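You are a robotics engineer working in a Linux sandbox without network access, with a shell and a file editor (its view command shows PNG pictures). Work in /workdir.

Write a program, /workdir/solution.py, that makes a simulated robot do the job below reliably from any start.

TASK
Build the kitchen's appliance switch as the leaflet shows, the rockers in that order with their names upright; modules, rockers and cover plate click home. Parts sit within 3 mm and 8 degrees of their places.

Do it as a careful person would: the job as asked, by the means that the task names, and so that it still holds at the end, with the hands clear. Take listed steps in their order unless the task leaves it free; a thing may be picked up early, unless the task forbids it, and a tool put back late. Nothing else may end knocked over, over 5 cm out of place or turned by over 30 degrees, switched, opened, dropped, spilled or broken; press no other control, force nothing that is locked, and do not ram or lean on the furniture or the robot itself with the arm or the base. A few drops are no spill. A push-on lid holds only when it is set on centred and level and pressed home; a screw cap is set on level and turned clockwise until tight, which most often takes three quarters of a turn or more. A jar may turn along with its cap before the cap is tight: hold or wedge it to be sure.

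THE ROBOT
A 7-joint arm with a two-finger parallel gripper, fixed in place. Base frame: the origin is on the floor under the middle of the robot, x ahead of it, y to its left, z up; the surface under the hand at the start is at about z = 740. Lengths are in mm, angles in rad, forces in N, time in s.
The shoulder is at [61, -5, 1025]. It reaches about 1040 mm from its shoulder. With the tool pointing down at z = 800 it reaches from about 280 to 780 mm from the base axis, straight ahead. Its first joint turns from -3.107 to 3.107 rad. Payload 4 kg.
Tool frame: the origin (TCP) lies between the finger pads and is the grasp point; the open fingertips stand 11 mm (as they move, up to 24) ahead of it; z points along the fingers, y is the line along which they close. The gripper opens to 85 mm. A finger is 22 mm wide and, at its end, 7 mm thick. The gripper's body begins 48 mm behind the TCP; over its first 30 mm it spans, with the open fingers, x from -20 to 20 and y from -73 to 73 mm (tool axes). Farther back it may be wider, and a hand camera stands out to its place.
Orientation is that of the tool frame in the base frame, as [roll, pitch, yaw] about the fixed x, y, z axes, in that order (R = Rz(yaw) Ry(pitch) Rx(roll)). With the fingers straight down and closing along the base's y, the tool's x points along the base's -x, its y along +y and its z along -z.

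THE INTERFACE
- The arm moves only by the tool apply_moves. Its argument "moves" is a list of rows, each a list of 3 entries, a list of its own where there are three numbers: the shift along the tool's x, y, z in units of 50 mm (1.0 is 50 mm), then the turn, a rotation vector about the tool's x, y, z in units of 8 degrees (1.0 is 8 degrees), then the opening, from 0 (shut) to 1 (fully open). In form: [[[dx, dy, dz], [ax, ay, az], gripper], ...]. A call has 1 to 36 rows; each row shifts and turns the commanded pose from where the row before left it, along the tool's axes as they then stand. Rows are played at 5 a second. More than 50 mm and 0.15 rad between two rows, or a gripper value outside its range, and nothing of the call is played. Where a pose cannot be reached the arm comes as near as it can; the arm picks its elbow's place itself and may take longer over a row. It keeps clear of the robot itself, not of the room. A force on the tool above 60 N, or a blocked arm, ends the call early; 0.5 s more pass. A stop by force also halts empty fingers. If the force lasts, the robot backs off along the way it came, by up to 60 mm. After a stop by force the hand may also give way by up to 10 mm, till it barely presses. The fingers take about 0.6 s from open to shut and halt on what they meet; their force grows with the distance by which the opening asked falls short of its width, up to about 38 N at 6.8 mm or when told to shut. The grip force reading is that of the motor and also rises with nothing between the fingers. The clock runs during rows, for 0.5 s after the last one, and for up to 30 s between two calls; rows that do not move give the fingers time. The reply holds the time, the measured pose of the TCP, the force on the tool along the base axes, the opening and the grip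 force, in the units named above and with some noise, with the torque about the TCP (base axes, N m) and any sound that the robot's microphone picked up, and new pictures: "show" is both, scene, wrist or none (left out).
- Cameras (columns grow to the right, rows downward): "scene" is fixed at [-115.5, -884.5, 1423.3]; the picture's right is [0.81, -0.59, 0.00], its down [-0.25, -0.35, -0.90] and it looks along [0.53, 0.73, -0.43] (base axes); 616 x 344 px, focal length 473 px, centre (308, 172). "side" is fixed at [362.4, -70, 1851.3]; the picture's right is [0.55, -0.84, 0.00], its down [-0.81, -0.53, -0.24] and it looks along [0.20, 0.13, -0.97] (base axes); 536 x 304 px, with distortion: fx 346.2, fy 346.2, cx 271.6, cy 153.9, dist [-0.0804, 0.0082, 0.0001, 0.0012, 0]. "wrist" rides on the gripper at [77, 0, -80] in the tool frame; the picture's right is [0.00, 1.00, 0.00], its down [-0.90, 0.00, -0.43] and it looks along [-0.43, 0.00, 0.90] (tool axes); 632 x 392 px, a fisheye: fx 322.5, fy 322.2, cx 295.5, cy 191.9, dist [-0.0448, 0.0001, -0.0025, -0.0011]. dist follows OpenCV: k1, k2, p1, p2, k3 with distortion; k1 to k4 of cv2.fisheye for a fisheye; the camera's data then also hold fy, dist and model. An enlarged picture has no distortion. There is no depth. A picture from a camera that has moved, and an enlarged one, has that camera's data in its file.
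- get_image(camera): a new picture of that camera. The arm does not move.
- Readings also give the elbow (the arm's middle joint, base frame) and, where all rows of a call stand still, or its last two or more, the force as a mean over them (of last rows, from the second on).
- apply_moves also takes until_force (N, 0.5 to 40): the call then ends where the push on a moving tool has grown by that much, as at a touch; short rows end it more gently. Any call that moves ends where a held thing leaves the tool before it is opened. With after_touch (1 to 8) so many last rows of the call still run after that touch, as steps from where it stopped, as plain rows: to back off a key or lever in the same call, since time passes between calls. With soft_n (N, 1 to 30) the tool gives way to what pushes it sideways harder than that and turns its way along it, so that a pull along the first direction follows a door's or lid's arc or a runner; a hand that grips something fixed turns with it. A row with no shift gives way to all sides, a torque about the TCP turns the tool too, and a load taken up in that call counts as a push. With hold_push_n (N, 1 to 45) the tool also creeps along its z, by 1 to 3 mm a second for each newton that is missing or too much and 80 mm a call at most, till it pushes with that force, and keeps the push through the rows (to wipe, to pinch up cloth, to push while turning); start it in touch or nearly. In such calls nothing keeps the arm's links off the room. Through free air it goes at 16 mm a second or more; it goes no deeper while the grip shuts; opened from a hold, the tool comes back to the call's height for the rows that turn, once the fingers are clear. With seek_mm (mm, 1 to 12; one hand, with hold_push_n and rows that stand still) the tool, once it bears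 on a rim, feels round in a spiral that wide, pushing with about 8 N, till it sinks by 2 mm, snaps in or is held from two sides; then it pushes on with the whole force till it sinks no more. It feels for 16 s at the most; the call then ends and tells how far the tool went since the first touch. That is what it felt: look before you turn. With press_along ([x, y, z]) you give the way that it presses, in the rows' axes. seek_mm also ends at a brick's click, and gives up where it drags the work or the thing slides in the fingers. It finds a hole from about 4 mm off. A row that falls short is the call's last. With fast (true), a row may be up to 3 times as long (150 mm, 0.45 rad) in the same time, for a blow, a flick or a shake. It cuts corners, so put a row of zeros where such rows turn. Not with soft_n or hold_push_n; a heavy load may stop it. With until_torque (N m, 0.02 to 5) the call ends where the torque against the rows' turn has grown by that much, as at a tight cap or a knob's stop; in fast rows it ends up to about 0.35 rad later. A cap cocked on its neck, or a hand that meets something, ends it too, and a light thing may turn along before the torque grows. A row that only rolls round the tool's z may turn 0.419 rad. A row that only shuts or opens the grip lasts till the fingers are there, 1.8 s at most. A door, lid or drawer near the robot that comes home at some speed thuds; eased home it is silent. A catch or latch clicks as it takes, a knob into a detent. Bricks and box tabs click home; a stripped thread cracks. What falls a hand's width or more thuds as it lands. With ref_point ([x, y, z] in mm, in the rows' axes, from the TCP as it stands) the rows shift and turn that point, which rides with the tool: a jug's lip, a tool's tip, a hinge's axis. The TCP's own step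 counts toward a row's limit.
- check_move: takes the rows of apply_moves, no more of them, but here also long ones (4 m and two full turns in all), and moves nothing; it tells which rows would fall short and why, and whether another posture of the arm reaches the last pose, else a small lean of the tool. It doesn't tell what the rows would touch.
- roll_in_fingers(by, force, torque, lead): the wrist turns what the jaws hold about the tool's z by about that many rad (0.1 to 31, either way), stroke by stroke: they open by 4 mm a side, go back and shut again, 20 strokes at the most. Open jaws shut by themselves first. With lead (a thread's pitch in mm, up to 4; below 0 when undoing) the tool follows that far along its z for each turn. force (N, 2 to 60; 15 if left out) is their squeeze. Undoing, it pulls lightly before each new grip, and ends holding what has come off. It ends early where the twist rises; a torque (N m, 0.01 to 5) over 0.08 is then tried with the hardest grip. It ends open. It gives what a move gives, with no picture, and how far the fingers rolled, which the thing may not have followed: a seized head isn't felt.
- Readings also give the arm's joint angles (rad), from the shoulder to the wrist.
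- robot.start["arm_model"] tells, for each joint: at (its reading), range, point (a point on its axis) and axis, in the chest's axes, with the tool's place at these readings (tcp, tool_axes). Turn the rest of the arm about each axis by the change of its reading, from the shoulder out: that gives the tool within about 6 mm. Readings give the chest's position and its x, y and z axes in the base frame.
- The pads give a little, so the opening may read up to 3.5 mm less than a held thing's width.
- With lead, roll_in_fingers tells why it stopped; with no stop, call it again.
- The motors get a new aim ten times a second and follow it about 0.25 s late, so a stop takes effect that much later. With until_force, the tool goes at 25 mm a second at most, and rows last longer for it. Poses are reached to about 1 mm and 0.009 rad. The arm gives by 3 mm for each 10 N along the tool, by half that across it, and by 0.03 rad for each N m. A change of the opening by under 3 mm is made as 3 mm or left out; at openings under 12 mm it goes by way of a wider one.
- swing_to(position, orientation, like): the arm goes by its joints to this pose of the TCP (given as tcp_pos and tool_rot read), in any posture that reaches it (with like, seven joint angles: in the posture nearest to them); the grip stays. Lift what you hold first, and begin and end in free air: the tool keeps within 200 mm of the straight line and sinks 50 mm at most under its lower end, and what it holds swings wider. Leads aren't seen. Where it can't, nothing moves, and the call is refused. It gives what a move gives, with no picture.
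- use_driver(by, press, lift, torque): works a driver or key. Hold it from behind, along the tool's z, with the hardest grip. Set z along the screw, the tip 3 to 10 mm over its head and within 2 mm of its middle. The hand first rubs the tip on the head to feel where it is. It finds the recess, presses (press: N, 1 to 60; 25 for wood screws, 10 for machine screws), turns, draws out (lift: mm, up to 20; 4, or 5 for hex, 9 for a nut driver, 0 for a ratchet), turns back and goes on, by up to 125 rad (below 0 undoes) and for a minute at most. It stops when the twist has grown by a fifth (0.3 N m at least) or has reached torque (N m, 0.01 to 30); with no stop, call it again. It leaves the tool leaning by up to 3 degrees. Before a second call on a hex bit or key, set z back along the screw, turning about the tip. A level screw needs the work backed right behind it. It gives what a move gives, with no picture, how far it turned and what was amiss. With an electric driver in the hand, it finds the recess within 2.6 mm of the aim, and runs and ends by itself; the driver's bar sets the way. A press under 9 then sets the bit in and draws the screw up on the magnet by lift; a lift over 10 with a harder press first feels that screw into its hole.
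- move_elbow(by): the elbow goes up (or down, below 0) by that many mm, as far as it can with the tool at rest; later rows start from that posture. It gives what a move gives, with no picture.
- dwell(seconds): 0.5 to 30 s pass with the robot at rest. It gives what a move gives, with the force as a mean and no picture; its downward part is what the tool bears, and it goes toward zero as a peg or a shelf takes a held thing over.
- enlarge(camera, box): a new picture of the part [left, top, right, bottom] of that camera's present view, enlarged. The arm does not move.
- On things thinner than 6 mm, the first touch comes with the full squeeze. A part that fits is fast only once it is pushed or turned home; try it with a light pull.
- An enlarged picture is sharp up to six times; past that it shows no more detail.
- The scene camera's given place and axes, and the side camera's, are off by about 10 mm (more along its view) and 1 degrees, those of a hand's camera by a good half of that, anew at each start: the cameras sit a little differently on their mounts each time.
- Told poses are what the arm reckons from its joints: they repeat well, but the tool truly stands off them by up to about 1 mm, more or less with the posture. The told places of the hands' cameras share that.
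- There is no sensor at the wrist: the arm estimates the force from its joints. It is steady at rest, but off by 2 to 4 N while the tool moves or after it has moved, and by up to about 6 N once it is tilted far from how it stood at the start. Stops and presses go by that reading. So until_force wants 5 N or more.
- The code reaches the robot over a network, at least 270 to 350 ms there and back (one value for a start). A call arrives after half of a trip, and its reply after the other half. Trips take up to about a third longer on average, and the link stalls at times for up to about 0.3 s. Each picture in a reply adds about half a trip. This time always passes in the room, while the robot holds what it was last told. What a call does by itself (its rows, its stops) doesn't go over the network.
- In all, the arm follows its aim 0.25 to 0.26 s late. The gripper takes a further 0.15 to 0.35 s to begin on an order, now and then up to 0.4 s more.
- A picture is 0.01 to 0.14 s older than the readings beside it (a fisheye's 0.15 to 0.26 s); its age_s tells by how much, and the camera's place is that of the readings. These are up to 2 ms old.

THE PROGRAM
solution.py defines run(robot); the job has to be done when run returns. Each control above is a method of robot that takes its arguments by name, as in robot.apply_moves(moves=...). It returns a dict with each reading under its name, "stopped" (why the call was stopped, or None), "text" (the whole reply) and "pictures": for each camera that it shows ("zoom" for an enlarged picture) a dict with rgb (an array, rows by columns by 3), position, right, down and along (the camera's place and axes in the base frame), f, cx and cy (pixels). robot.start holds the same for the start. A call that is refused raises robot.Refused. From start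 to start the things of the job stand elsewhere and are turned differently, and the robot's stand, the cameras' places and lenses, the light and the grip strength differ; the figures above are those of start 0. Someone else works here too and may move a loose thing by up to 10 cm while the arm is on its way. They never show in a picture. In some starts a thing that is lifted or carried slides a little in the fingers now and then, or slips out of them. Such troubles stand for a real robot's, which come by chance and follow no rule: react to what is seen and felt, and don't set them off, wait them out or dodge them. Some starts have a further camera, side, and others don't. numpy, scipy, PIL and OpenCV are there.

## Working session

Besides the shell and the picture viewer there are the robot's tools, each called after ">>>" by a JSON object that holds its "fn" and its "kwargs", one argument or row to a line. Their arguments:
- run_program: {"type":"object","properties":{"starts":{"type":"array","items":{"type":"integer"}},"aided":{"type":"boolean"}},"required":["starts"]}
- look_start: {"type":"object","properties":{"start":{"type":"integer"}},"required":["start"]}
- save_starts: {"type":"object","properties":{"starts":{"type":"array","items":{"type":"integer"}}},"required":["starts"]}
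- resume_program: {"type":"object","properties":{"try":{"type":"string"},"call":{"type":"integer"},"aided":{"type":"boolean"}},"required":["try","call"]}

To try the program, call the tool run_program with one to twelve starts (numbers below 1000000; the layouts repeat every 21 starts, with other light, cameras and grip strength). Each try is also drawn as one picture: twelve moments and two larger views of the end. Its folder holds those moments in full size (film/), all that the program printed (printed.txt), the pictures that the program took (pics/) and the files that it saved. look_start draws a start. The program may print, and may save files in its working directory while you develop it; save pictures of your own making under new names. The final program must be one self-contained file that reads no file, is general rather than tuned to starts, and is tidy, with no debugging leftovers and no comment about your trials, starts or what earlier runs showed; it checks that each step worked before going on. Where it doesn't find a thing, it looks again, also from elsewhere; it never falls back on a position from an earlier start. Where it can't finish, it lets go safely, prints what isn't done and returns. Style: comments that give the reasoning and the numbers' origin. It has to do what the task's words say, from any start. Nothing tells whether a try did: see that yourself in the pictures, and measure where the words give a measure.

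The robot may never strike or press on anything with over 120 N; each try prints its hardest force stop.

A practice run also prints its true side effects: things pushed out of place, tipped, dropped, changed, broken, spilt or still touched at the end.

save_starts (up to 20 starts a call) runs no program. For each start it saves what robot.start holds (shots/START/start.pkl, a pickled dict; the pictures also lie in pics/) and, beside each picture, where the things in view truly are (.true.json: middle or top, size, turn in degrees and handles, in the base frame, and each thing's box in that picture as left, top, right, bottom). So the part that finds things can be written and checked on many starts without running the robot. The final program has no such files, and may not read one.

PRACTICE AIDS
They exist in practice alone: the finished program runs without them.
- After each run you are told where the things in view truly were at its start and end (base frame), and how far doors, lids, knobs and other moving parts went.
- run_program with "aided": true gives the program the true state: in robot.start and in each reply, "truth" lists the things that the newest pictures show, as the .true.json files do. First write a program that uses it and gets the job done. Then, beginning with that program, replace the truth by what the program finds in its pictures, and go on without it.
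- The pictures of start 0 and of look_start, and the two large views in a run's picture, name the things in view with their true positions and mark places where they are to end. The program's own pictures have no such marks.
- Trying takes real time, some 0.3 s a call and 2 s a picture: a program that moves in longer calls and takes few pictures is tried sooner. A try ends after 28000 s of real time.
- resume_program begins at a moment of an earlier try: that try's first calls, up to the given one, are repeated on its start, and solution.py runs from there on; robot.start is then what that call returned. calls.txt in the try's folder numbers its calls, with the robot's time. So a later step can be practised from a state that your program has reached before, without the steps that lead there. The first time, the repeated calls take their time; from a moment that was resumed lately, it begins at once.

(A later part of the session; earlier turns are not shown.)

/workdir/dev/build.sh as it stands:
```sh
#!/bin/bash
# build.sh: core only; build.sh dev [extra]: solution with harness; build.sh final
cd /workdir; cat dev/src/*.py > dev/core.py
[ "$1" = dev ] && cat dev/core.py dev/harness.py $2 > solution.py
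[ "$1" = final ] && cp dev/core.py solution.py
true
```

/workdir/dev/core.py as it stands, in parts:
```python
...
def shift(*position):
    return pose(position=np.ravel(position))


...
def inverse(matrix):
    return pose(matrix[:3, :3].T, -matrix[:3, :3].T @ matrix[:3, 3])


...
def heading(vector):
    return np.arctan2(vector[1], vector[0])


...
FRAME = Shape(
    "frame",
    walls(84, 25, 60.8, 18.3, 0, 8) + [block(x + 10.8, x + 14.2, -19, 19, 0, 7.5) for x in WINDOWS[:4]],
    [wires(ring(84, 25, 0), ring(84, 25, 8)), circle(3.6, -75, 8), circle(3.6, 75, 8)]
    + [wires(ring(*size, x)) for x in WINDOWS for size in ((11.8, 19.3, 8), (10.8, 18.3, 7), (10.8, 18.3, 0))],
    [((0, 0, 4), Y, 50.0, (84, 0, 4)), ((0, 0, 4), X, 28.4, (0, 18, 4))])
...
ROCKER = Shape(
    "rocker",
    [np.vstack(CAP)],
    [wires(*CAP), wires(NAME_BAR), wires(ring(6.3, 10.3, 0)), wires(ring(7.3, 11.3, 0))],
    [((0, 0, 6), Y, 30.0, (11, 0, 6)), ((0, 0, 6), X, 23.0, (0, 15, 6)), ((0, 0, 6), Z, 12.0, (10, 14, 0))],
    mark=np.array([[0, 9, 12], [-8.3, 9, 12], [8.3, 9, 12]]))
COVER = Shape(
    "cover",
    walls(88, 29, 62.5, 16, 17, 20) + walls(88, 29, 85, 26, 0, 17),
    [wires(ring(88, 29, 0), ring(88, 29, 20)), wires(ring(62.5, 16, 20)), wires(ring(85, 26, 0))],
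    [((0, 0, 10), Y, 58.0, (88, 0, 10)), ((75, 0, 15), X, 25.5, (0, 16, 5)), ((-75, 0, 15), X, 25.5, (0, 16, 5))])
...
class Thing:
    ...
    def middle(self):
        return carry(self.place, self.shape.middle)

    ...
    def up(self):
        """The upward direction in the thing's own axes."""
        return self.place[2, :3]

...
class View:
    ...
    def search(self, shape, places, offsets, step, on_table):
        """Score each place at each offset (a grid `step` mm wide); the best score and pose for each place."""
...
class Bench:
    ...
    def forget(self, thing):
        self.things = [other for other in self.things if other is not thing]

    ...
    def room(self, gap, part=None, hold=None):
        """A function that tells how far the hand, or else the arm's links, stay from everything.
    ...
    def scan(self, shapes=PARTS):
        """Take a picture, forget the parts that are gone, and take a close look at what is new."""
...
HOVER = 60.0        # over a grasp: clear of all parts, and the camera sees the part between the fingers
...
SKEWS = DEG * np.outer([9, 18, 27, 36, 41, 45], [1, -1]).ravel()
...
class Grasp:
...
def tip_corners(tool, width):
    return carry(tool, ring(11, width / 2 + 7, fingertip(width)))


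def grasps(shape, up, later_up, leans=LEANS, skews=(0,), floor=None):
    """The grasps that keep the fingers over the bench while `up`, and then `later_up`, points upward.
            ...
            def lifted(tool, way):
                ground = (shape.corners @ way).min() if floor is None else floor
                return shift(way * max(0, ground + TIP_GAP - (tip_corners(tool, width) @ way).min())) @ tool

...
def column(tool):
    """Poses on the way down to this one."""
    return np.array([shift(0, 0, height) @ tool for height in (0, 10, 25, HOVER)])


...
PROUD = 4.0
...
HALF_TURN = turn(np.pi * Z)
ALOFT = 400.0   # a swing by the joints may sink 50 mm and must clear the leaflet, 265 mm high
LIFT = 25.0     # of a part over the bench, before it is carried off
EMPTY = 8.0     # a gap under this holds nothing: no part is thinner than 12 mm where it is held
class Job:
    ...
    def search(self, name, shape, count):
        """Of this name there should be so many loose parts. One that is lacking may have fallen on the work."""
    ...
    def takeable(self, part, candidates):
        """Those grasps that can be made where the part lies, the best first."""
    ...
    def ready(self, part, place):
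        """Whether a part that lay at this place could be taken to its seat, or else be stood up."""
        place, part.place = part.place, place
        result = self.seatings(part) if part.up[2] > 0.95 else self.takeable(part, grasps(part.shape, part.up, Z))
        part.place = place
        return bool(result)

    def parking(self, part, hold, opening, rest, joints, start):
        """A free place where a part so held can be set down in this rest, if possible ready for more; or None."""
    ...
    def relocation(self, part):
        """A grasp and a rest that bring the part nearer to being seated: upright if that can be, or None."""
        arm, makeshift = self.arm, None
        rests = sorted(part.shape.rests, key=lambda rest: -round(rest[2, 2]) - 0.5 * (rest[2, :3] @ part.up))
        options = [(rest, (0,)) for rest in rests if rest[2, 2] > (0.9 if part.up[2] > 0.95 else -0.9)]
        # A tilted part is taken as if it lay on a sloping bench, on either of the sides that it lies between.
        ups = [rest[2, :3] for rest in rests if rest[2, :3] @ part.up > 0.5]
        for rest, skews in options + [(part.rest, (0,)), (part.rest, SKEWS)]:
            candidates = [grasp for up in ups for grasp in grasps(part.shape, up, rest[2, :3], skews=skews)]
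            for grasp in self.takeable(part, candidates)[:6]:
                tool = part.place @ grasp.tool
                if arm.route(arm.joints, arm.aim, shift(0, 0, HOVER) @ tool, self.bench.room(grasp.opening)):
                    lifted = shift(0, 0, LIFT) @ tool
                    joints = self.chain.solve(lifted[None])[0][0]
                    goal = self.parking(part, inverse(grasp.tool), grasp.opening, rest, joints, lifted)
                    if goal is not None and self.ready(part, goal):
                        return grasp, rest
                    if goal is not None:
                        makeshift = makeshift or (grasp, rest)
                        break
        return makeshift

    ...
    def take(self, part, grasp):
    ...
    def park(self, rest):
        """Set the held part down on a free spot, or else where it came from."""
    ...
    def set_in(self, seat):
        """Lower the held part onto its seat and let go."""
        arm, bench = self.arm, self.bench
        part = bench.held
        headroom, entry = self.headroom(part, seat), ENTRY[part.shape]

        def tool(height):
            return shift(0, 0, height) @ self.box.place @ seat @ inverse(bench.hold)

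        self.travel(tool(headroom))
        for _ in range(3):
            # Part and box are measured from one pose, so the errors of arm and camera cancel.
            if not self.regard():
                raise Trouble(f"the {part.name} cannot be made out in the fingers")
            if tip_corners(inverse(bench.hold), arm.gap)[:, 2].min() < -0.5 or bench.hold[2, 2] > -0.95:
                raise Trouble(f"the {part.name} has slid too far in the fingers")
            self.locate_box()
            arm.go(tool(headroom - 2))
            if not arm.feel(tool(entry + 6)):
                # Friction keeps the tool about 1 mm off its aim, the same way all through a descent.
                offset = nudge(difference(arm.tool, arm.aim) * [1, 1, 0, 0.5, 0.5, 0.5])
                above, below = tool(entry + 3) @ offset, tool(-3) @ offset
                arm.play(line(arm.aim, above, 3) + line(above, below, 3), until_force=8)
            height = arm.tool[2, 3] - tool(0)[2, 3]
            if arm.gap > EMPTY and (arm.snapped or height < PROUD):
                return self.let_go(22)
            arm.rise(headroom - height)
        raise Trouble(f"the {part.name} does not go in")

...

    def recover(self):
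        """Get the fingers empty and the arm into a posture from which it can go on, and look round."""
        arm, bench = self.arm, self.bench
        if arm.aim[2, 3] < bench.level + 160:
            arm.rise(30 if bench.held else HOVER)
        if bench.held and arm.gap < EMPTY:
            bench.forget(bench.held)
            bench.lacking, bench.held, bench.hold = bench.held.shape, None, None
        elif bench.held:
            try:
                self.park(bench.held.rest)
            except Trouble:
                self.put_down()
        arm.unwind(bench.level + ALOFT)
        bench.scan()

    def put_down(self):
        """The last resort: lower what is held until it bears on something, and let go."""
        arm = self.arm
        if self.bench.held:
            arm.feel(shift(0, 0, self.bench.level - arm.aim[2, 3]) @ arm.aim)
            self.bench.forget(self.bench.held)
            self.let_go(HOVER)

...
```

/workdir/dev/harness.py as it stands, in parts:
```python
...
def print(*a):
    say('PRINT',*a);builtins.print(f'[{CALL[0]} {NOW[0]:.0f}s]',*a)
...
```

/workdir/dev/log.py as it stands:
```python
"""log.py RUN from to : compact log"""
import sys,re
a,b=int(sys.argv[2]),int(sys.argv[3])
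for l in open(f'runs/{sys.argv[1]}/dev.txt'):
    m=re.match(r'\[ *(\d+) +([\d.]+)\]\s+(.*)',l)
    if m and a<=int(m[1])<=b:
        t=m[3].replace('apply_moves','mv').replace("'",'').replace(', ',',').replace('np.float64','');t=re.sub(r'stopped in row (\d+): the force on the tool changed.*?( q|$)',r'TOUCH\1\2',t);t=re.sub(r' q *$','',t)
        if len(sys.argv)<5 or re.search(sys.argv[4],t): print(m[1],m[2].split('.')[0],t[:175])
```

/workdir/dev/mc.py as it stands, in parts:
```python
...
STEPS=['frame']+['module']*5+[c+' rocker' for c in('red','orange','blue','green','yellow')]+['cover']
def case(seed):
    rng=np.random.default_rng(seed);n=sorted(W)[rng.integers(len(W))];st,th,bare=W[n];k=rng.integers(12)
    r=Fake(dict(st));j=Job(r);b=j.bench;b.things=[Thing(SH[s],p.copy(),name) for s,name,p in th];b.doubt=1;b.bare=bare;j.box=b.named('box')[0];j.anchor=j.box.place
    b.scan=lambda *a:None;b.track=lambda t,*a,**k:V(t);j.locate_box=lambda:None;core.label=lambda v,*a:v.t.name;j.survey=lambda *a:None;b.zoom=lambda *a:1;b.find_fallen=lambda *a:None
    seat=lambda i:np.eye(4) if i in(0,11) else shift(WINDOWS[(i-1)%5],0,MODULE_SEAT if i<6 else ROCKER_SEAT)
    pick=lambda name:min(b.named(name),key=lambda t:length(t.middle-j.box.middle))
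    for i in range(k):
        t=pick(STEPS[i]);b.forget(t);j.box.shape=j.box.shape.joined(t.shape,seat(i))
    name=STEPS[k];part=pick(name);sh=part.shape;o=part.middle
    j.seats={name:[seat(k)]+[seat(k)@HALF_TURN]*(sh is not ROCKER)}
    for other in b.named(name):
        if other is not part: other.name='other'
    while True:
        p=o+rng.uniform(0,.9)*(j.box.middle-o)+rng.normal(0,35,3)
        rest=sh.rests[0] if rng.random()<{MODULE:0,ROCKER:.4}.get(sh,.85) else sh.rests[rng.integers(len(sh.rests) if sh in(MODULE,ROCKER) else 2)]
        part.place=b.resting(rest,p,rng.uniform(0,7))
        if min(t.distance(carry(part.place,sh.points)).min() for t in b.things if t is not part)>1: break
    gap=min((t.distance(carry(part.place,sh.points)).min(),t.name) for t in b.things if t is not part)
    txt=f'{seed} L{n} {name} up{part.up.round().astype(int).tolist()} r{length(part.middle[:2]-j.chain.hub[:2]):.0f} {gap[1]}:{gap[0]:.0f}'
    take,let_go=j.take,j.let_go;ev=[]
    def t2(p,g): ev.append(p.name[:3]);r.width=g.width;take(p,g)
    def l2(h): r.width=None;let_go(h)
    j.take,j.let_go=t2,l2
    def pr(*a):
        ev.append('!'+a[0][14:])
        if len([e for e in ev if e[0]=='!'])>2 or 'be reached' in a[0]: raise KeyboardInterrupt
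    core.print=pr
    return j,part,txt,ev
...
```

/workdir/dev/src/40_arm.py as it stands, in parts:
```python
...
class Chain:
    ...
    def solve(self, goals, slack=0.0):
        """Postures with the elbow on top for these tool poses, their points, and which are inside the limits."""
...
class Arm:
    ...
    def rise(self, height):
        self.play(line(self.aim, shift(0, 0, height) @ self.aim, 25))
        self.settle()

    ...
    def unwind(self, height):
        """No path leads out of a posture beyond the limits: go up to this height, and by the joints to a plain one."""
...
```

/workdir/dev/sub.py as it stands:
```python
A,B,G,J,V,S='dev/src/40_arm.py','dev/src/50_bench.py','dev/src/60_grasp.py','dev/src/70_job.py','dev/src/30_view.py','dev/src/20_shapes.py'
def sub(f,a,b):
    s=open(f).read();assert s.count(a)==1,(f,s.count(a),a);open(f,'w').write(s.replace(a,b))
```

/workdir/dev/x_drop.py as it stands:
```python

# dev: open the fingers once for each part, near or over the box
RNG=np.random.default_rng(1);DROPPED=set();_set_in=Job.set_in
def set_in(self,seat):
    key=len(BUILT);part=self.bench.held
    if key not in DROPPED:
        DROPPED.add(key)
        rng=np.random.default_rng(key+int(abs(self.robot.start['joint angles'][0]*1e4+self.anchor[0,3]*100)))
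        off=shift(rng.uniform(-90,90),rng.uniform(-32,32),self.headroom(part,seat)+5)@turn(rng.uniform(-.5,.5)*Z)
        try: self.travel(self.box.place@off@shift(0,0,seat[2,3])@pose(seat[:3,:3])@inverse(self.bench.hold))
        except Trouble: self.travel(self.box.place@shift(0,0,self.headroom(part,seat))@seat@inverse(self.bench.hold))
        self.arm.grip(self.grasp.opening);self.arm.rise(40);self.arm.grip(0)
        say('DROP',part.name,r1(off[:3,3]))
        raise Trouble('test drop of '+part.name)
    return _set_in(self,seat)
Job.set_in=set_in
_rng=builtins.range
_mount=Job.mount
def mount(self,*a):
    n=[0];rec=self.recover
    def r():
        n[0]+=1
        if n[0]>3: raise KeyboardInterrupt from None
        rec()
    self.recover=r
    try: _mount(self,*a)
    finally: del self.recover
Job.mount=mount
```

>>> {"fn": "run_program", "kwargs": {
  "starts": [130,139,159,111,143,148,170,191]
}}

```text
start 130: the program ran to its end; ended at 113 s after 48 calls; force stops 0; side effects: none; picture: runs/023_start130/film.png
truly, at the start (base frame, mm): grid frame middle [536.0, 223.0, 744.0], turned 12.0 degrees; switch module middle [746.0, 156.0, 752.0], turned 172.0 degrees; switch module middle [518.0, 320.0, 752.0], turned 11.0 degrees; switch module middle [506.0, 488.0, 752.0], turned 103.0 degrees; switch module middle [731.0, 351.0, 752.0], turned 74.0 degrees; switch module middle [619.0, 406.0, 752.0], turned 130.0 degrees; red hob rocker middle [759.0, 82.0, 746.0], turned -88.0 degrees; orange oven rocker middle [670.0, -110.0, 746.0], turned -139.0 degrees; blue fridge rocker middle [863.0, -296.0, 746.0], turned 86.0 degrees; green washer rocker middle [791.0, -152.0, 746.0], turned -52.0 degrees; yellow hood rocker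 middle [751.0, -5.0, 746.0], turned -153.0 degrees; steel cover plate middle [440.0, 58.0, 750.0], turned 18.0 degrees
truly, at the end (base frame, mm): grid frame middle [536.0, 223.0, 744.0], turned 12.0 degrees; switch module middle [746.0, 156.0, 752.0], turned 172.0 degrees; switch module middle [518.0, 320.0, 752.0], turned 11.0 degrees; switch module middle [506.0, 488.0, 752.0], turned 103.0 degrees; switch module middle [731.0, 351.0, 752.0], turned 74.0 degrees; switch module middle [619.0, 406.0, 752.0], turned 130.0 degrees; red hob rocker middle [759.0, 82.0, 746.0], turned -88.0 degrees; orange oven rocker middle [670.0, -110.0, 746.0], turned -139.0 degrees; blue fridge rocker middle [863.0, -296.0, 746.0], turned 86.0 degrees; green washer rocker middle [791.0, -152.0, 746.0], turned -52.0 degrees; yellow hood rocker middle [751.0, -5.0, 746.0], turned -153.0 degrees; steel cover plate middle [440.0, 58.0, 750.0], turned 18.0 degrees
['r', 'o', 'b', 'g', 'y'] blmormgmbmmycf [842. 107.] 739.8
[48 107s] stopped
calls 48 t 107.1 cpu 42

start 139: the program ran to its end; ended at 126 s after 51 calls; force stops 0; side effects: none; picture: runs/023_start139/film.png
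truly, at the start (base frame, mm): grid frame middle [651.0, -349.0, 744.0], turned 35.0 degrees; switch module middle [518.0, 86.0, 752.0], turned 95.0 degrees; switch module middle [577.0, -58.0, 752.0], turned 8.0 degrees; switch module middle [429.0, -212.0, 752.0], turned -22.0 degrees; switch module middle [834.0, -2.0, 752.0], turned -11.0 degrees; switch module middle [505.0, -81.0, 752.0], turned 35.0 degrees; red hob rocker middle [539.0, 385.0, 746.0], turned -116.0 degrees; orange oven rocker middle [569.0, 229.0, 746.0], turned 10.0 degrees; blue fridge rocker middle [668.0, 338.0, 746.0], turned -30.0 degrees; green washer rocker middle [556.0, 461.0, 746.0], turned 25.0 degrees; yellow hood rocker middle [726.0, 404.0, 746.0], turned 153.0 degrees; steel cover plate middle [823.0, 228.0, 750.0], turned 89.0 degrees; appliance switch leaflet middle [359.0, 116.0, 873.0], turned 89.0 degrees
truly, at the end (base frame, mm): grid frame middle [651.0, -349.0, 744.0], turned 35.0 degrees; switch module middle [518.0, 86.0, 752.0], turned 95.0 degrees; switch module middle [577.0, -58.0, 752.0], turned 8.0 degrees; switch module middle [429.0, -212.0, 752.0], turned -22.0 degrees; switch module middle [834.0, -2.0, 752.0], turned -11.0 degrees; switch module middle [505.0, -81.0, 752.0], turned 35.0 degrees; red hob rocker middle [539.0, 385.0, 746.0], turned -116.0 degrees; orange oven rocker middle [569.0, 229.0, 746.0], turned 10.0 degrees; blue fridge rocker middle [668.0, 338.0, 746.0], turned -30.0 degrees; green washer rocker middle [556.0, 461.0, 746.0], turned 25.0 degrees; yellow hood rocker middle [726.0, 404.0, 746.0], turned 153.0 degrees; steel cover plate middle [823.0, 228.0, 750.0], turned 89.0 degrees; appliance switch leaflet middle [359.0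, 116.0, 873.0], turned 89.0 degrees
['r', 'o', 'b', 'g', 'y'] blcfmbyrgommmm [456. 114.] 740.1
[51 124s] stopped
calls 51 t 124.5 cpu 54

start 159: the program ran to its end; ended at 101 s after 40 calls; force stops 0; side effects: none; picture: runs/023_start159/film.png
truly, at the start (base frame, mm): grid frame middle [512.0, 320.0, 744.0], turned -49.0 degrees; switch module middle [633.0, 546.0, 752.0], turned -43.0 degrees; switch module middle [807.0, 568.0, 752.0], turned -110.0 degrees; switch module middle [478.0, 536.0, 752.0], turned 126.0 degrees; switch module middle [769.0, 134.0, 752.0], turned -65.0 degrees; switch module middle [724.0, 321.0, 752.0], turned -3.0 degrees; red hob rocker middle [540.0, 84.0, 746.0], turned -41.0 degrees; orange oven rocker middle [664.0, 311.0, 746.0], turned 65.0 degrees; blue fridge rocker middle [786.0, 1.0, 746.0], turned -59.0 degrees; green washer rocker middle [610.0, -141.0, 746.0], turned -176.0 degrees; yellow hood rocker middle [650.0, -84.0, 746.0], turned 92.0 degrees; steel cover plate middle [801.0, -166.0, 750.0], turned 150.0 degrees
truly, at the end (base frame, mm): grid frame middle [512.0, 320.0, 744.0], turned -49.0 degrees; switch module middle [633.0, 546.0, 752.0], turned -43.0 degrees; switch module middle [807.0, 568.0, 752.0], turned -110.0 degrees; switch module middle [478.0, 536.0, 752.0], turned 126.0 degrees; switch module middle [769.0, 134.0, 752.0], turned -65.0 degrees; switch module middle [724.0, 321.0, 752.0], turned -3.0 degrees; red hob rocker middle [540.0, 84.0, 746.0], turned -41.0 degrees; orange oven rocker middle [664.0, 311.0, 746.0], turned 65.0 degrees; blue fridge rocker middle [786.0, 1.0, 746.0], turned -59.0 degrees; green washer rocker middle [610.0, -141.0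, 746.0], turned -176.0 degrees; yellow hood rocker middle [650.0, -84.0, 746.0], turned 92.0 degrees; steel cover plate middle [801.0, -166.0, 750.0], turned 150.0 degrees
['r', 'o', 'b', 'g', 'y'] blcfmmbogmmmyr [845. 145.] 739.9
[40 99s] stopped
calls 40 t 99.4 cpu 47

start 111: the program ran to its end; ended at 130 s after 53 calls; force stops 0; side effects: none; picture: runs/023_start111/film.png
truly, at the start (base frame, mm): grid frame middle [485.0, 187.0, 744.0], turned 177.0 degrees; switch module middle [627.0, 425.0, 752.0], turned 172.0 degrees; switch module middle [943.0, 410.0, 752.0], turned 90.0 degrees; switch module middle [746.0, 226.0, 752.0], turned 163.0 degrees; switch module middle [562.0, 463.0, 752.0], turned 3.0 degrees; switch module middle [659.0, 362.0, 752.0], turned 85.0 degrees; red hob rocker middle [767.0, 97.0, 746.0], turned -92.0 degrees; orange oven rocker middle [490.0, 104.0, 746.0], turned 161.0 degrees; blue fridge rocker middle [945.0, -190.0, 746.0], turned 164.0 degrees; green washer rocker middle [767.0, -165.0, 746.0], turned -164.0 degrees; yellow hood rocker middle [733.0, -39.0, 746.0], turned -30.0 degrees; steel cover plate middle [603.0, -257.0, 750.0], turned -94.0 degrees
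truly, at the end (base frame, mm): grid frame middle [485.0, 187.0, 744.0], turned 177.0 degrees; switch module middle [627.0, 425.0, 752.0], turned 172.0 degrees; switch module middle [943.0, 410.0, 752.0], turned 90.0 degrees; switch module middle [746.0, 226.0, 752.0], turned 163.0 degrees; switch module middle [562.0, 463.0, 752.0], turned 3.0 degrees; switch module middle [659.0, 362.0, 752.0], turned 85.0 degrees; red hob rocker middle [767.0, 97.0, 746.0], turned -92.0 degrees; orange oven rocker middle [490.0, 104.0, 746.0], turned 161.0 degrees; blue fridge rocker middle [945.0, -190.0, 746.0], turned 164.0 degrees; green washer rocker middle [767.0, -165.0, 746.0], turned -164.0 degrees; yellow hood rocker middle [733.0, -39.0, 746.0], turned -30.0 degrees; steel cover plate middle [603.0, -257.0, 750.0], turned -94.0 degrees
['r', 'o', 'b', 'g', 'y'] blcmyrmgmmmbof [823.  68.] 740.5
[53 128s] stopped
calls 53 t 128.2 cpu 50

start 143: the program ran to its end; ended at 135 s after 54 calls; force stops 0; side effects: none; picture: runs/023_start143/film.png
truly, at the start (base frame, mm): grid frame middle [686.0, -276.0, 744.0], turned 106.0 degrees; switch module middle [801.0, -75.0, 752.0], turned 120.0 degrees; switch module middle [561.0, -328.0, 752.0], turned -137.0 degrees; switch module middle [384.0, -201.0, 752.0], turned -124.0 degrees; switch module middle [415.0, -320.0, 752.0], turned 112.0 degrees; switch module middle [532.0, -133.0, 752.0], turned -72.0 degrees; red hob rocker middle [736.0, 95.0, 746.0], turned -156.0 degrees; orange oven rocker middle [638.0, 479.0, 746.0], turned 55.0 degrees; blue fridge rocker middle [562.0, 242.0, 746.0], turned 16.0 degrees; green washer rocker middle [464.0, 341.0, 746.0], turned 134.0 degrees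; yellow hood rocker middle [477.0, 134.0, 746.0], turned -49.0 degrees; steel cover plate middle [805.0, 231.0, 750.0], turned 75.0 degrees; appliance switch leaflet middle [304.0, 73.0, 873.0], turned 90.0 degrees
truly, at the end (base frame, mm): grid frame middle [686.0, -276.0, 744.0], turned 106.0 degrees; switch module middle [801.0, -75.0, 752.0], turned 120.0 degrees; switch module middle [561.0, -328.0, 752.0], turned -137.0 degrees; switch module middle [384.0, -201.0, 752.0], turned -124.0 degrees; switch module middle [415.0, -320.0, 752.0], turned 112.0 degrees; switch module middle [532.0, -133.0, 752.0], turned -72.0 degrees; red hob rocker middle [736.0, 95.0, 746.0], turned -156.0 degrees; orange oven rocker middle [638.0, 479.0, 746.0], turned 55.0 degrees; blue fridge rocker middle [562.0, 242.0, 746.0], turned 16.0 degrees; green washer rocker middle [464.0, 341.0, 746.0], turned 134.0 degrees; yellow hood rocker middle [477.0, 134.0, 746.0], turned -49.0 degrees; steel cover plate middle [805.0, 231.0, 750.0], turned 75.0 degrees; appliance switch leaflet middle [304.0, 73.0, 873.0], turned 90.0 degrees
['r', 'o', 'b', 'g', 'y'] blcfmrmbomgmym [401.  72.] 740.0
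[54 130s] stopped
calls 54 t 130.2 cpu 54

start 148: the program ran to its end; ended at 131 s after 53 calls; force stops 0; side effects: none; picture: runs/023_start148/film.png
truly, at the start (base frame, mm): grid frame middle [819.0, -1.0, 744.0], turned -94.0 degrees; switch module middle [460.0, 76.0, 752.0], turned 40.0 degrees; switch module middle [544.0, -92.0, 752.0], turned -123.0 degrees; switch module middle [486.0, 318.0, 752.0], turned 81.0 degrees; switch module middle [558.0, -11.0, 752.0], turned -29.0 degrees; switch module middle [481.0, 158.0, 752.0], turned 36.0 degrees; red hob rocker middle [523.0, 419.0, 746.0], turned -10.0 degrees; orange oven rocker middle [468.0, 528.0, 746.0], turned -34.0 degrees; blue fridge rocker middle [742.0, 286.0, 746.0], turned -155.0 degrees; green washer rocker middle [285.0, 548.0, 746.0], turned -25.0 degrees; yellow hood rocker middle [475.0, 599.0, 746.0], turned 86.0 degrees; steel cover plate middle [697.0, 525.0, 750.0], turned -80.0 degrees; appliance switch leaflet middle [308.0, 251.0, 873.0], turned 91.0 degrees
truly, at the end (base frame, mm): grid frame middle [819.0, -1.0, 744.0], turned -94.0 degrees; switch module middle [460.0, 76.0, 752.0], turned 40.0 degrees; switch module middle [544.0, -92.0, 752.0], turned -123.0 degrees; switch module middle [486.0, 318.0, 752.0], turned 81.0 degrees; switch module middle [558.0, -11.0, 752.0], turned -29.0 degrees; switch module middle [481.0, 158.0, 752.0], turned 36.0 degrees; red hob rocker middle [523.0, 419.0, 746.0], turned -10.0 degrees; orange oven rocker middle [468.0, 528.0, 746.0], turned -34.0 degrees; blue fridge rocker middle [742.0, 286.0, 746.0], turned -155.0 degrees; green washer rocker middle [285.0, 548.0, 746.0], turned -25.0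 degrees; yellow hood rocker middle [475.0, 599.0, 746.0], turned 86.0 degrees; steel cover plate middle [697.0, 525.0, 750.0], turned -80.0 degrees
['r', 'o', 'b', 'g', 'y'] blcforybgmmmmm [406. 253.] 739.5
[53 119s] stopped
calls 53 t 119.4 cpu 51

start 170: the program ran to its end; ended at 102 s after 43 calls; force stops 0; side effects: none; picture: runs/023_start170/film.png
truly, at the start (base frame, mm): grid frame middle [95.0, -584.0, 744.0], turned 40.0 degrees; switch module middle [558.0, -602.0, 752.0], turned 28.0 degrees; switch module middle [417.0, -641.0, 752.0], turned 24.0 degrees; switch module middle [355.0, -576.0, 752.0], turned 40.0 degrees; switch module middle [535.0, -695.0, 752.0], turned 126.0 degrees; switch module middle [373.0, -510.0, 752.0], turned 21.0 degrees; red hob rocker middle [634.0, -137.0, 746.0], turned 173.0 degrees; orange oven rocker middle [457.0, -355.0, 746.0], turned -37.0 degrees; blue fridge rocker middle [613.0, -277.0, 746.0], turned 112.0 degrees; green washer rocker middle [696.0, -31.0, 746.0], turned 132.0 degrees; yellow hood rocker middle [646.0, -333.0, 746.0], turned 152.0 degrees; steel cover plate middle [754.0, -450.0, 750.0], turned 129.0 degrees; appliance switch leaflet middle [309.0, -294.0, 873.0], turned 48.0 degrees
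truly, at the end (base frame, mm): grid frame middle [95.0, -584.0, 744.0], turned 40.0 degrees; switch module middle [558.0, -602.0, 752.0], turned 28.0 degrees; switch module middle [417.0, -641.0, 752.0], turned 24.0 degrees; switch module middle [355.0, -576.0, 752.0], turned 40.0 degrees; switch module middle [535.0, -695.0, 752.0], turned 126.0 degrees; switch module middle [373.0, -510.0, 752.0], turned 21.0 degrees; red hob rocker middle [634.0, -137.0, 746.0], turned 173.0 degrees; orange oven rocker middle [457.0, -355.0, 746.0], turned -37.0 degrees; blue fridge rocker middle [613.0, -277.0, 746.0], turned 112.0 degrees; green washer rocker middle [696.0, -31.0, 746.0], turned 132.0 degrees; yellow hood rocker middle [646.0, -333.0, 746.0], turned 152.0 degrees; steel cover plate middle [754.0, -450.0, 750.0], turned 129.0 degrees; appliance switch leaflet middle [309.0, -294.0, 873.0], turned 48.0 degrees
['r', 'o', 'b', 'g', 'y'] blcmmmmmybrgof [ 383. -358.] 740.4
[43 101s] stopped
calls 43 t 101.0 cpu 49

start 191: the program ran to its end; ended at 95 s after 35 calls; force stops 0; side effects: none; picture: runs/023_start191/film.png
truly, at the start (base frame, mm): grid frame middle [95.0, -584.0, 744.0], turned 40.0 degrees; switch module middle [558.0, -602.0, 752.0], turned 28.0 degrees; switch module middle [417.0, -641.0, 752.0], turned 24.0 degrees; switch module middle [355.0, -576.0, 752.0], turned 40.0 degrees; switch module middle [535.0, -695.0, 752.0], turned 126.0 degrees; switch module middle [373.0, -510.0, 752.0], turned 21.0 degrees; red hob rocker middle [634.0, -137.0, 746.0], turned 173.0 degrees; orange oven rocker middle [457.0, -355.0, 746.0], turned -37.0 degrees; blue fridge rocker middle [613.0, -277.0, 746.0], turned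 112.0 degrees; green washer rocker middle [696.0, -31.0, 746.0], turned 132.0 degrees; yellow hood rocker middle [646.0, -333.0, 746.0], turned 152.0 degrees; steel cover plate middle [754.0, -450.0, 750.0], turned 129.0 degrees; appliance switch leaflet middle [309.0, -294.0, 873.0], turned 48.0 degrees
truly, at the end (base frame, mm): grid frame middle [95.0, -584.0, 744.0], turned 40.0 degrees; switch module middle [558.0, -602.0, 752.0], turned 28.0 degrees; switch module middle [417.0, -641.0, 752.0], turned 24.0 degrees; switch module middle [355.0, -576.0, 752.0], turned 40.0 degrees; switch module middle [535.0, -695.0, 752.0], turned 126.0 degrees; switch module middle [373.0, -510.0, 752.0], turned 21.0 degrees; red hob rocker middle [634.0, -137.0, 746.0], turned 173.0 degrees; orange oven rocker middle [457.0, -355.0, 746.0], turned -37.0 degrees; blue fridge rocker middle [613.0, -277.0, 746.0], turned 112.0 degrees; green washer rocker middle [696.0, -31.0, 746.0], turned 132.0 degrees; yellow hood rocker middle [646.0, -333.0, 746.0], turned 152.0 degrees; steel cover plate middle [754.0, -450.0, 750.0], turned 129.0 degrees
['r', 'o', 'b', 'g', 'y'] blcfmmmmmybrgo [ 382. -359.] 740.0
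[35 94s] stopped
calls 35 t 94.0 cpu 49
```

```bash
cd /workdir && pgrep -fa mc.py; tail -2 /tmp/mc0.txt | cut -c1-150; for s in 130 139 143; do python dev/log.py 023_start$s 0 4 'mv|swing' | cut -c1-170; done; echo; python dev/log.py 022_start116 95 125 'track|PRINT|>|reloc|recog' ; python dev/log.py 022_start116 366 385 'track|PRINT|>|reloc|recog'; python dev/log.py 022_start195 225 245 'track|PRINT|>|reloc|recog';  python dev/log.py 022_start18 463 472 'track|PRINT|>|reloc|recog'; python dev/log.py 022_start190 196 206 'track|PRINT|>|reloc|recog'
```

```text
                                                                                    ~~~~~~~~~~^^^^^^^^^^^
KeyError: 'yellow rocker'
1 1 mv 3  tcp [454.8,-68.4,1140.1] F [0.9,0.2,-2.3] gap 85.2 0.0  
2 9 swing_to 0 {position: [572.3915879614057,-88.7396513645098,1140.0],like: [-0.17350260681163798,0.5271344160878844,0.000416920797529944,0.8483357596416496,-0.000264811
3 12 mv 5  tcp [683.2,0.4,1126.0] F [-0.6,1.7,1.3] gap 0.0 32.2  
1 1 mv 5  tcp [472.2,21.2,1140.0] F [1.9,-1.4,-0.5] gap 85.1 0.1  
2 9 swing_to 0 {position: [579.2283392742897,26.645128412848653,1140.0],like: [0.04842372015812542,0.5266735621433141,0.0005083783489067359,0.8489372573672507,-0.00010745
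3 11 mv 5  tcp [684.2,0.3,1124.3] F [1.1,-0.4,-0.5] gap 0.0 39.8  
1 1 mv 4  tcp [452.5,-77.6,1140.3] F [-1.7,-0.5,0.0] gap 85.1 0.1  
2 10 swing_to 0 {position: [569.9998724010395,-100.86174244141209,1140.0],like: [-0.19809982930422237,0.5268634236342932,0.0005199513756034389,0.8486974833395358,-0.00021
3 12 mv 5  tcp [683.5,0.2,1123.6] F [0.0,-0.7,1.0] gap 0.0 39.4  

95 196 recognise [frame,cover] [474.0,269.0] -> frame [473.2,268.9,740.5,-0.2,-0.2,95.6] 0.76 3.68
95 196 scan 13 -> 14 3.89
95 196 > take [frame]
98 206 scan 14 -> 14 0.21
99 206 track frame True moved [-0.55,0.51,0.09] [0.0,-0.0,0.0] 0.75 0.44
103 214 > set_in []
105 217 track frame False moved [-0.06,-0.35,-0.1] [0.2,-0.1,-0.1] 0.27 0.56
105 217 PRINT Trying again: the frame cannot be made out in the fingers.
105 217 > recover []
107 219 scan 13 -> 13 0.2
110 223 recognise [frame,cover] [731.0,133.0] -> frame [730.6,132.6,740.4,-0.1,0.1,-93.4] None 12.27
110 223 scan 13 -> 14 12.49
111 223 relocation frame (cost,(0.86),w,28.4,lean,10) 0.38
111 223 > take [frame]
113 240 scan 14 -> 14 0.21
114 240 track frame True moved [0.09,-0.57,0.01] [0.2,-0.0,-0.0] 0.69 1.03
118 249 > park []
119 249 track frame True moved [-0.29,0.24,0.73] [0.1,0.1,0.2] 0.79 0.29
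121 254 track frame True moved [-0.01,0.93,0.25] [0.1,0.2,0.0] 0.83 0.31
367 695 scan 10 -> 10 0.22
368 695 track module True moved [0.03,-0.11,0.22] [-0.1,0.5,-0.1] 0.75 0.48
372 704 > set_in []
374 708 track module True moved [1.33,-0.2,2.92] [-0.3,-0.2,0.1] 0.81 0.25
374 708 PRINT Trying again: the module has slid too far in the fingers.
374 708 > recover []
375 710 > park []
376 710 track module True moved [-1.2,0.17,0.92] [0.4,2.5,0.3] 0.77 0.23
377 714 > put_down []
382 719 recognise [module,rocker] [521.0,215.0] -> module [522.0,209.3,766.7,-0.0,0.3,96.0] 0.79 3.68
382 719 scan 9 -> 10 3.92
382 719 > take [module]
384 725 scan 10 -> 10 0.21
385 725 track module True moved [-0.14,-0.14,-0.13] [0.0,0.1,0.1] 0.81 0.5
225 419 scan 11 -> 11 0.2
226 419 track module True moved [0.51,0.72,0.39] [0.2,0.5,-0.4] 0.82 0.38
230 429 > set_in []
232 432 track module True moved [0.49,0.72,2.87] [-0.1,-0.6,-0.4] 0.79 0.2
232 432 PRINT Trying again: the module has slid too far in the fingers.
232 432 > recover []
233 435 > park []
234 435 track module True moved [-0.03,0.01,0.76] [0.4,2.3,0.1] 0.78 0.2
236 439 track module True moved [2.37,-0.1,-0.95] [-0.3,-2.5,-0.5] 0.75 0.37
241 446 track module True moved [-0.41,-0.82,-0.61] [0.0,0.3,-0.0] 0.86 0.4
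242 446 scan 11 -> 11 0.21
242 446 > take [module]
244 449 scan 11 -> 11 0.21
245 449 track module True moved [0.17,0.07,0.13] [0.0,0.1,0.0] 0.83 0.44
464 833 scan 5 -> 5 0.16
465 833 relocation green rocker (cost,(0.33),w,30.0,lean,10) 0.41
465 833 > take [green rocker]
467 838 scan 5 -> 5 0.16
468 838 track green rocker True moved [0.22,1.02,1.17] [-0.0,0.1,0.3] 0.96 0.46
468 838 PRINT Trying again: the green rocker must be taken another way.
468 838 > recover []
197 364 track module True moved [-0.01,-0.39,-0.4] [-0.1,-0.2,0.1] 0.88 0.51
197 364 relocation module (cost,(1.08),w,42.0,lean,35) 0.33
197 364 > take [module]
200 370 scan 12 -> 12 0.24
201 370 track module True moved [-1.24,0.13,-0.42] [-0.1,-0.2,0.0] 0.81 0.48
201 370 PRINT Trying again: the module must be taken another way.
201 370 > recover []
203 374 scan 12 -> 12 0.25
203 374 relocation module (cost,(0.97),w,42.0,lean,45) 0.37
203 374 > take [module]
205 381 scan 12 -> 12 0.24
206 381 track module True moved [1.45,-0.38,-0.19] [-0.0,0.0,0.1] 0.86 0.45
```

```bash
cd /workdir && python dev/log.py 022_start116 372 381 | cut -c1-200; cat > /tmp/u.py <<'E'
import re,glob,numpy as np
R={}
for f in sorted(glob.glob('runs/01[236]_*/dev.txt')+glob.glob('runs/022*/dev.txt')):
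    L=open(f).read().split('\n');on=False
    for l in L:
        if '> set_in' in l: on=True
        m=re.search(r'track (.*) True moved (\[.*?\]) (\[.*?\]) (\S+)',l)
        if m and on: R.setdefault(m[1].split()[-1],[]).append(eval(m[2])+eval(m[3])+[eval(m[4]) or 0]);on=False
np.set_printoptions(precision=1,suppress=True,linewidth=150)
for k,v in R.items(): v=np.array(v);print(k,len(v));print(np.percentile(v*[1,1,1,1,1,1,10],[0,5,50,95,100],axis=0))
E
python /tmp/u.py
```

```text
372 704 mv 2  tcp [522.6,239.1,815.0] F [0.9,0.3,-2.2] gap 41.9 40.6  
372 704 > set_in []
373 708 mv 14  tcp [652.5,105.3,875.0] F [-0.8,-0.7,-1.8] gap 41.9 41.1   q [0.18,0.84,0.0,1.12,-0.01,1.19,-1.74]
374 708 track module True moved [1.33,-0.2,2.92] [-0.3,-0.2,0.1] 0.81 0.25
374 708 PRINT Trying again: the module has slid too far in the fingers.
374 708 > recover []
375 710 mv 2  tcp [652.3,104.6,905.2] F [0.1,-1.1,-2.3] gap 41.9 40.9  
375 710 > park []
376 710 track module True moved [-1.2,0.17,0.92] [0.4,2.5,0.3] 0.77 0.23
377 714 mv 11  tcp [521.8,198.7,811.4] F [-1.1,0.5,-0.7] gap 30.7 1.3  stopped in row 11: the held thing left the tool; the commanded pose is now the measured one q [0.34,0.72,-0.06,1
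377 714 > put_down []
378 715 mv 15 {until_force: 8} tcp [522.2,199.3,803.5] F [-1.7,0.0,-0.2] gap 0.0 32.4  TOUCH4 q [0.34,0.73,-0.06,1.64,0.0,0.76,-1.79]
379 717 mv 1  tcp [521.5,198.4,803.4] F [-0.6,0.1,-1.1] gap 56.8 0.0  
380 719 mv 3  tcp [521.2,198.5,863.1] F [-0.2,0.2,-1.4] gap 56.4 0.0  
frame 28
[[-3.  -0.8 -3.4 -0.4 -0.4 -0.3  6.9]
 [-2.  -0.5 -1.8 -0.3 -0.2 -0.3  6.9]
 [ 0.1  0.1 -0.6  0.   0.   0.   7.7]
 [ 1.3  0.5  0.9  0.4  0.3  0.2  8.5]
 [ 1.9  2.1  2.   0.6  0.3  0.4  8.7]]
module 130
[[-2.2 -0.8 -3.5 -1.  -1.1 -0.7  5.8]
 [-0.9 -0.6 -1.  -0.5 -0.8 -0.4  7.3]
 [-0.1 -0.   0.4  0.  -0.1  0.   7.8]
 [ 1.   0.6  1.4  0.4  0.5  0.4  8.4]
 [ 2.1  0.9  2.9  0.6  1.   0.6  8.6]]
rocker 121
[[-3.8 -0.9 -4.  -0.4 -1.2 -0.7  5.9]
 [-1.1 -0.6 -1.7 -0.3 -0.7 -0.4  8.3]
 [ 0.1  0.  -0.1  0.1  0.   0.   9. ]
 [ 1.2  0.7  0.9  0.4  0.6  0.4  9.7]
 [ 2.4  0.8  1.5  0.7  6.3  0.6  9.8]]
cover 23
[[-1.  -0.9 -6.  -0.6 -0.4 -0.2  7.7]
 [-0.8 -0.6 -3.4 -0.6 -0.3 -0.1  8. ]
 [-0.1 -0.  -0.1  0.   0.   0.   8.5]
 [ 1.2  0.2  1.2  0.5  0.2  0.4  9.3]
 [ 1.2  0.3  1.6  0.5  0.2  0.4  9.6]]
```

```bash
cd /workdir && cat > /tmp/e.py <<'E'
import sys;sys.path.insert(0,'dev')
from sub import *
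sub(J,'''    def recover(self):
        """Get the fingers empty and the arm into a posture from which it can go on, and look round."""
        arm, bench = self.arm, self.bench
        if arm.aim[2, 3] < bench.level + 160:
            arm.rise(30 if bench.held else HOVER)
        if bench.held and arm.gap < EMPTY:
            bench.forget(bench.held)
            bench.lacking, bench.held, bench.hold = bench.held.shape, None, None
        elif bench.held:
            try:
                self.park(bench.held.rest)
            except Trouble:
                self.put_down()
        arm.unwind(bench.level + ALOFT)
        bench.scan()
''','''    def back_off(self):
        """Rise a little if the hand is low. Meanwhile fingers that have lost their part shut."""
        arm, bench = self.arm, self.bench
        arm.rise((30 if bench.held else HOVER) if arm.aim[2, 3] < bench.level + 160 else 0)
        if bench.held and arm.gap < EMPTY:
            bench.forget(bench.held)
            bench.lacking, bench.held, bench.hold = bench.held.shape, None, None

    def recover(self):
        """Get the fingers empty and the arm into a posture from which it can go on, and look round."""
        self.back_off()
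        if self.bench.held:
            try:
                self.park(self.bench.held.rest)
            except Trouble:
                self.back_off()
                self.put_down()
        self.arm.unwind(self.bench.level + ALOFT)
        self.bench.scan()
''')
sub(J,'''            if tip_corners(inverse(bench.hold), arm.gap)[:, 2].min() < -0.5 or bench.hold[2, 2] > -0.95:
''','''            # Fingertips that stand out under the part would land before it is in its guides.
            if tip_corners(inverse(bench.hold), arm.gap)[:, 2].min() < 1.5 - PROUD or bench.hold[2, 2] > -0.95:
''')
sub('dev/mc.py',"j.seats={name:[seat(k)]+[seat(k)@HALF_TURN]*(sh is not ROCKER)}","j.seats={s:[seat(i)]+[seat(i)@HALF_TURN]*('rocker' not in s) for i,s in list(enumerate(STEPS))+[(1,'other'),(k,name)]}")
E
python /tmp/e.py; dev/build.sh; cat > /tmp/u.py <<'E'
import sys;sys.path.insert(0,'dev')
from mc import *
for sh in (COVER,FRAME):
    print(sh.name,[r[2,:3].round(2).tolist() for r in sh.rests])
    for a in sh.rests:
        for b in sh.rests:
            if abs(a[2,:3]@b[2,:3])<.5:
                g=grasps(sh,a[2,:3],b[2,:3]);print('  ',a[2,:3].round(),b[2,:3].round(),len(g),sorted({(round(np.degrees(np.arccos(-x.tool[:3,2]@a[2,:3]))),x.width) for x in g}))
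j,part,txt,ev=case(119);b=j.bench;print(txt)
for rest in part.shape.rests[2:]:
  for g in grasps(part.shape,part.up,rest[2,:3]):
    tools=column(part.place@g.tool);room=b.room(g.opening);q,sk,met=j.chain.solve(tools)
    if met.all(): print('  ',g.width,g.opening,round(np.degrees(np.arccos(-tools[0][2,2]))),room(tools,None).round(),room(None,sk).round())
E
python /tmp/u.py
```

```text
cover [[0.0, 0.0, 1.0], [0.0, 0.0, -1.0], [0.0, -1.0, 0.0], [0.0, 1.0, 0.0]]
   [0. 0. 1.] [ 0. -1.  0.] 56 [(26, 25.5), (35, 25.5), (45, 25.5), (50, 25.5), (55, 25.5), (58, 25.5), (62, 25.5)]
   [0. 0. 1.] [0. 1. 0.] 56 [(26, 25.5), (35, 25.5), (45, 25.5), (50, 25.5), (55, 25.5), (58, 25.5), (62, 25.5)]
   [ 0.  0. -1.] [ 0. -1.  0.] 48 [(35, 25.5), (45, 25.5), (50, 25.5), (55, 25.5), (58, 25.5), (62, 25.5)]
   [ 0.  0. -1.] [0. 1. 0.] 56 [(26, 25.5), (35, 25.5), (45, 25.5), (50, 25.5), (55, 25.5), (58, 25.5), (62, 25.5)]
   [ 0. -1.  0.] [0. 0. 1.] 56 [(26, 25.5), (35, 25.5), (45, 25.5), (50, 25.5), (55, 25.5), (58, 25.5), (62, 25.5)]
   [ 0. -1.  0.] [ 0.  0. -1.] 48 [(35, 25.5), (45, 25.5), (50, 25.5), (55, 25.5), (58, 25.5), (62, 25.5)]
   [0. 1. 0.] [0. 0. 1.] 56 [(26, 25.5), (35, 25.5), (45, 25.5), (50, 25.5), (55, 25.5), (58, 25.5), (62, 25.5)]
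   [0. 1. 0.] [ 0.  0. -1.] 56 [(26, 25.5), (35, 25.5), (45, 25.5), (50, 25.5), (55, 25.5), (58, 25.5), (62, 25.5)]
frame [[0.0, 0.0, 1.0], [0.0, 0.0, -1.0], [0.0, -1.0, 0.0], [0.0, 1.0, 0.0]]
   [0. 0. 1.] [ 0. -1.  0.] 28 [(26, 28.4), (35, 28.4), (45, 28.4), (50, 28.4), (55, 28.4), (58, 28.4), (62, 28.4)]
   [0. 0. 1.] [0. 1. 0.] 28 [(26, 28.4), (35, 28.4), (45, 28.4), (50, 28.4), (55, 28.4), (58, 28.4), (62, 28.4)]
   [ 0.  0. -1.] [ 0. -1.  0.] 24 [(35, 28.4), (45, 28.4), (50, 28.4), (55, 28.4), (58, 28.4), (62, 28.4)]
   [ 0.  0. -1.] [0. 1. 0.] 28 [(26, 28.4), (35, 28.4), (45, 28.4), (50, 28.4), (55, 28.4), (58, 28.4), (62, 28.4)]
   [ 0. -1.  0.] [0. 0. 1.] 28 [(26, 28.4), (35, 28.4), (45, 28.4), (50, 28.4), (55, 28.4), (58, 28.4), (62, 28.4)]
   [ 0. -1.  0.] [ 0.  0. -1.] 24 [(35, 28.4), (45, 28.4), (50, 28.4), (55, 28.4), (58, 28.4), (62, 28.4)]
   [0. 1. 0.] [0. 0. 1.] 28 [(26, 28.4), (35, 28.4), (45, 28.4), (50, 28.4), (55, 28.4), (58, 28.4), (62, 28.4)]
   [0. 1. 0.] [ 0.  0. -1.] 28 [(26, 28.4), (35, 28.4), (45, 28.4), (50, 28.4), (55, 28.4), (58, 28.4), (62, 28.4)]
119 L8 cover up[0, 0, -1] r740 box:100
   25.5 40 26 [ 6.  7.  9. 44.] [41. 37. 43. 53.]
   25.5 32 26 [ 3.  3.  8. 43.] [41. 37. 43. 53.]
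   25.5 40 26 [ 6.  7.  9. 44.] [35. 37. 41. 46.]
   25.5 32 26 [ 3.  3.  8. 43.] [35. 37. 41. 46.]
   25.5 40 26 [ 6.  7.  9. 44.] [35. 37. 41. 46.]
   25.5 32 26 [ 3.  3.  8. 43.] [35. 37. 41. 46.]
```

```bash
cd /workdir && cat > /tmp/u.py <<'E'
import sys;sys.path.insert(0,'dev')
from mc import *
for seed in (119,173):
    j,part,txt,ev=case(seed);b=j.bench;print(txt)
    for i in range(3):
        t=time.time();plan=j.relocation(part)
        if not plan: print('none');break
        print(part.up.round(),'->',plan[1][2,:3].round(),plan[0].width,round(np.degrees(np.arccos(-(part.place@plan[0].tool)[2,2]))),round(time.time()-t))
        j.take(part,plan[0]);j.park(plan[1]);print('   ',part.up.round(),part.middle.round(),round(np.degrees(heading(part.place[:,0]))),j.ready(part,part.place))
        for rest in part.shape.rests:
          gs=grasps(part.shape,part.up,rest[2,:3]);tk=j.takeable(part,gs)
          if abs(rest[2,:3]@part.up)>.5: continue
          o=[]
          for g in tk[:12]:
            tool=part.place@g.tool;lifted=shift(0,0,LIFT)@tool;q=j.chain.solve(lifted[None])[0][0]
            goal=j.parking(part,inverse(g.tool),g.opening,rest,q,lifted)
            o.append((round(np.degrees(np.arccos(-tool[2,2]))),goal is not None, goal is not None and j.ready(part,goal)))
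          print('      ',rest[2,:3].round(),len(gs),len(tk),o)
        break
E
python /tmp/u.py
```

```text
119 L8 cover up[0, 0, -1] r740 box:100
[ 0.  0. -1.] -> [0. 1. 0.] 25.5 26 3
    [0. 1. 0.] [560. 200. 769.] 180 False
       [0. 0. 1.] 56 0 []
       [ 0.  0. -1.] 56 0 []
173 L16 frame up[0, 0, -1] r683 module:46
[ 0.  0. -1.] -> [ 0.  0. -1.] 50.0 0 1
    [ 0.  0. -1.] [ 680. -240.  744.] 49 False
       [ 0. -1.  0.] 24 0 []
       [0. 1. 0.] 28 0 []
```

```bash
cd /workdir && cat > /tmp/e.py <<'E'
import sys;sys.path.insert(0,'dev')
from sub import *
sub(J,'''        options = [(rest, (0,)) for rest in rests if rest[2, 2] > (0.9 if part.up[2] > 0.95 else -0.9)]
''','''        options = [(rest, {}) for rest in rests if rest[2, 2] > (0.9 if part.up[2] > 0.95 else -0.9)]
        # Failing that it is only moved: taken plainly, above the edge of the 12 mm board, or askew.
        board = (part.shape.corners @ part.rest[2, :3]).min() + 12
        options += [(part.rest, way) for way in ({}, {"floor": board}, {"skews": SKEWS})]
''')
sub(J,'''        for rest, skews in options + [(part.rest, (0,)), (part.rest, SKEWS)]:
            candidates = [grasp for up in ups for grasp in grasps(part.shape, up, rest[2, :3], skews=skews)]
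''','''        for rest, way in options:
            candidates = [grasp for up in ups for grasp in grasps(part.shape, up, rest[2, :3], **way)]
''')
sub('dev/mc.py',".get(sh,.85)",".get(sh,1.1)")
E
python /tmp/e.py; dev/build.sh; export OMP_NUM_THREADS=1; python dev/mc.py = 21 193; (timeout 520 python dev/mc.py 300 600 > /tmp/mc0.txt 2>&1 & timeout 520 python dev/mc.py 600 900 > /tmp/mc1.txt 2>&1; wait); cat /tmp/mc[01].txt | wc -l; grep -hv '^ok' /tmp/mc[01].txt | cut -c1-150; grep -h '^ok.*!' /tmp/mc[01].txt | cut -c1-150
```

```text
ok 21 L6 green rocker up[-1, 0, 0] r659 box:4 cpu4 gre gre gre
ok 193 L12 red rocker up[1, 0, 0] r537 box:3 cpu3 red red red
577
FAIL 541 L6 blue rocker up[1, 0, 0] r899 leaflet:29 cpu1 !no blue rocker can be reached.
ok 494 L11 yellow rocker up[0, 1, 0] r600 box:18 cpu8 yel yel yel yel yel yel !the yellow rocker will not stand where it can be taken. yel yel
ok 644 L10 orange rocker up[0, 1, 0] r592 box:46 cpu10 ora ora ora ora ora ora !the orange rocker will not stand where it can be taken. ora ora
```

```bash
cd /workdir && sed -i 's/if key not in DROPPED:/if key not in DROPPED and key>=6:/; s/if n\[0\]>3:/if n[0]>5:/; s/rng.uniform(-32,32)/rng.uniform(-55,55)/' dev/x_drop.py && dev/build.sh dev dev/x_drop.py
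```

```text
(no output)
```

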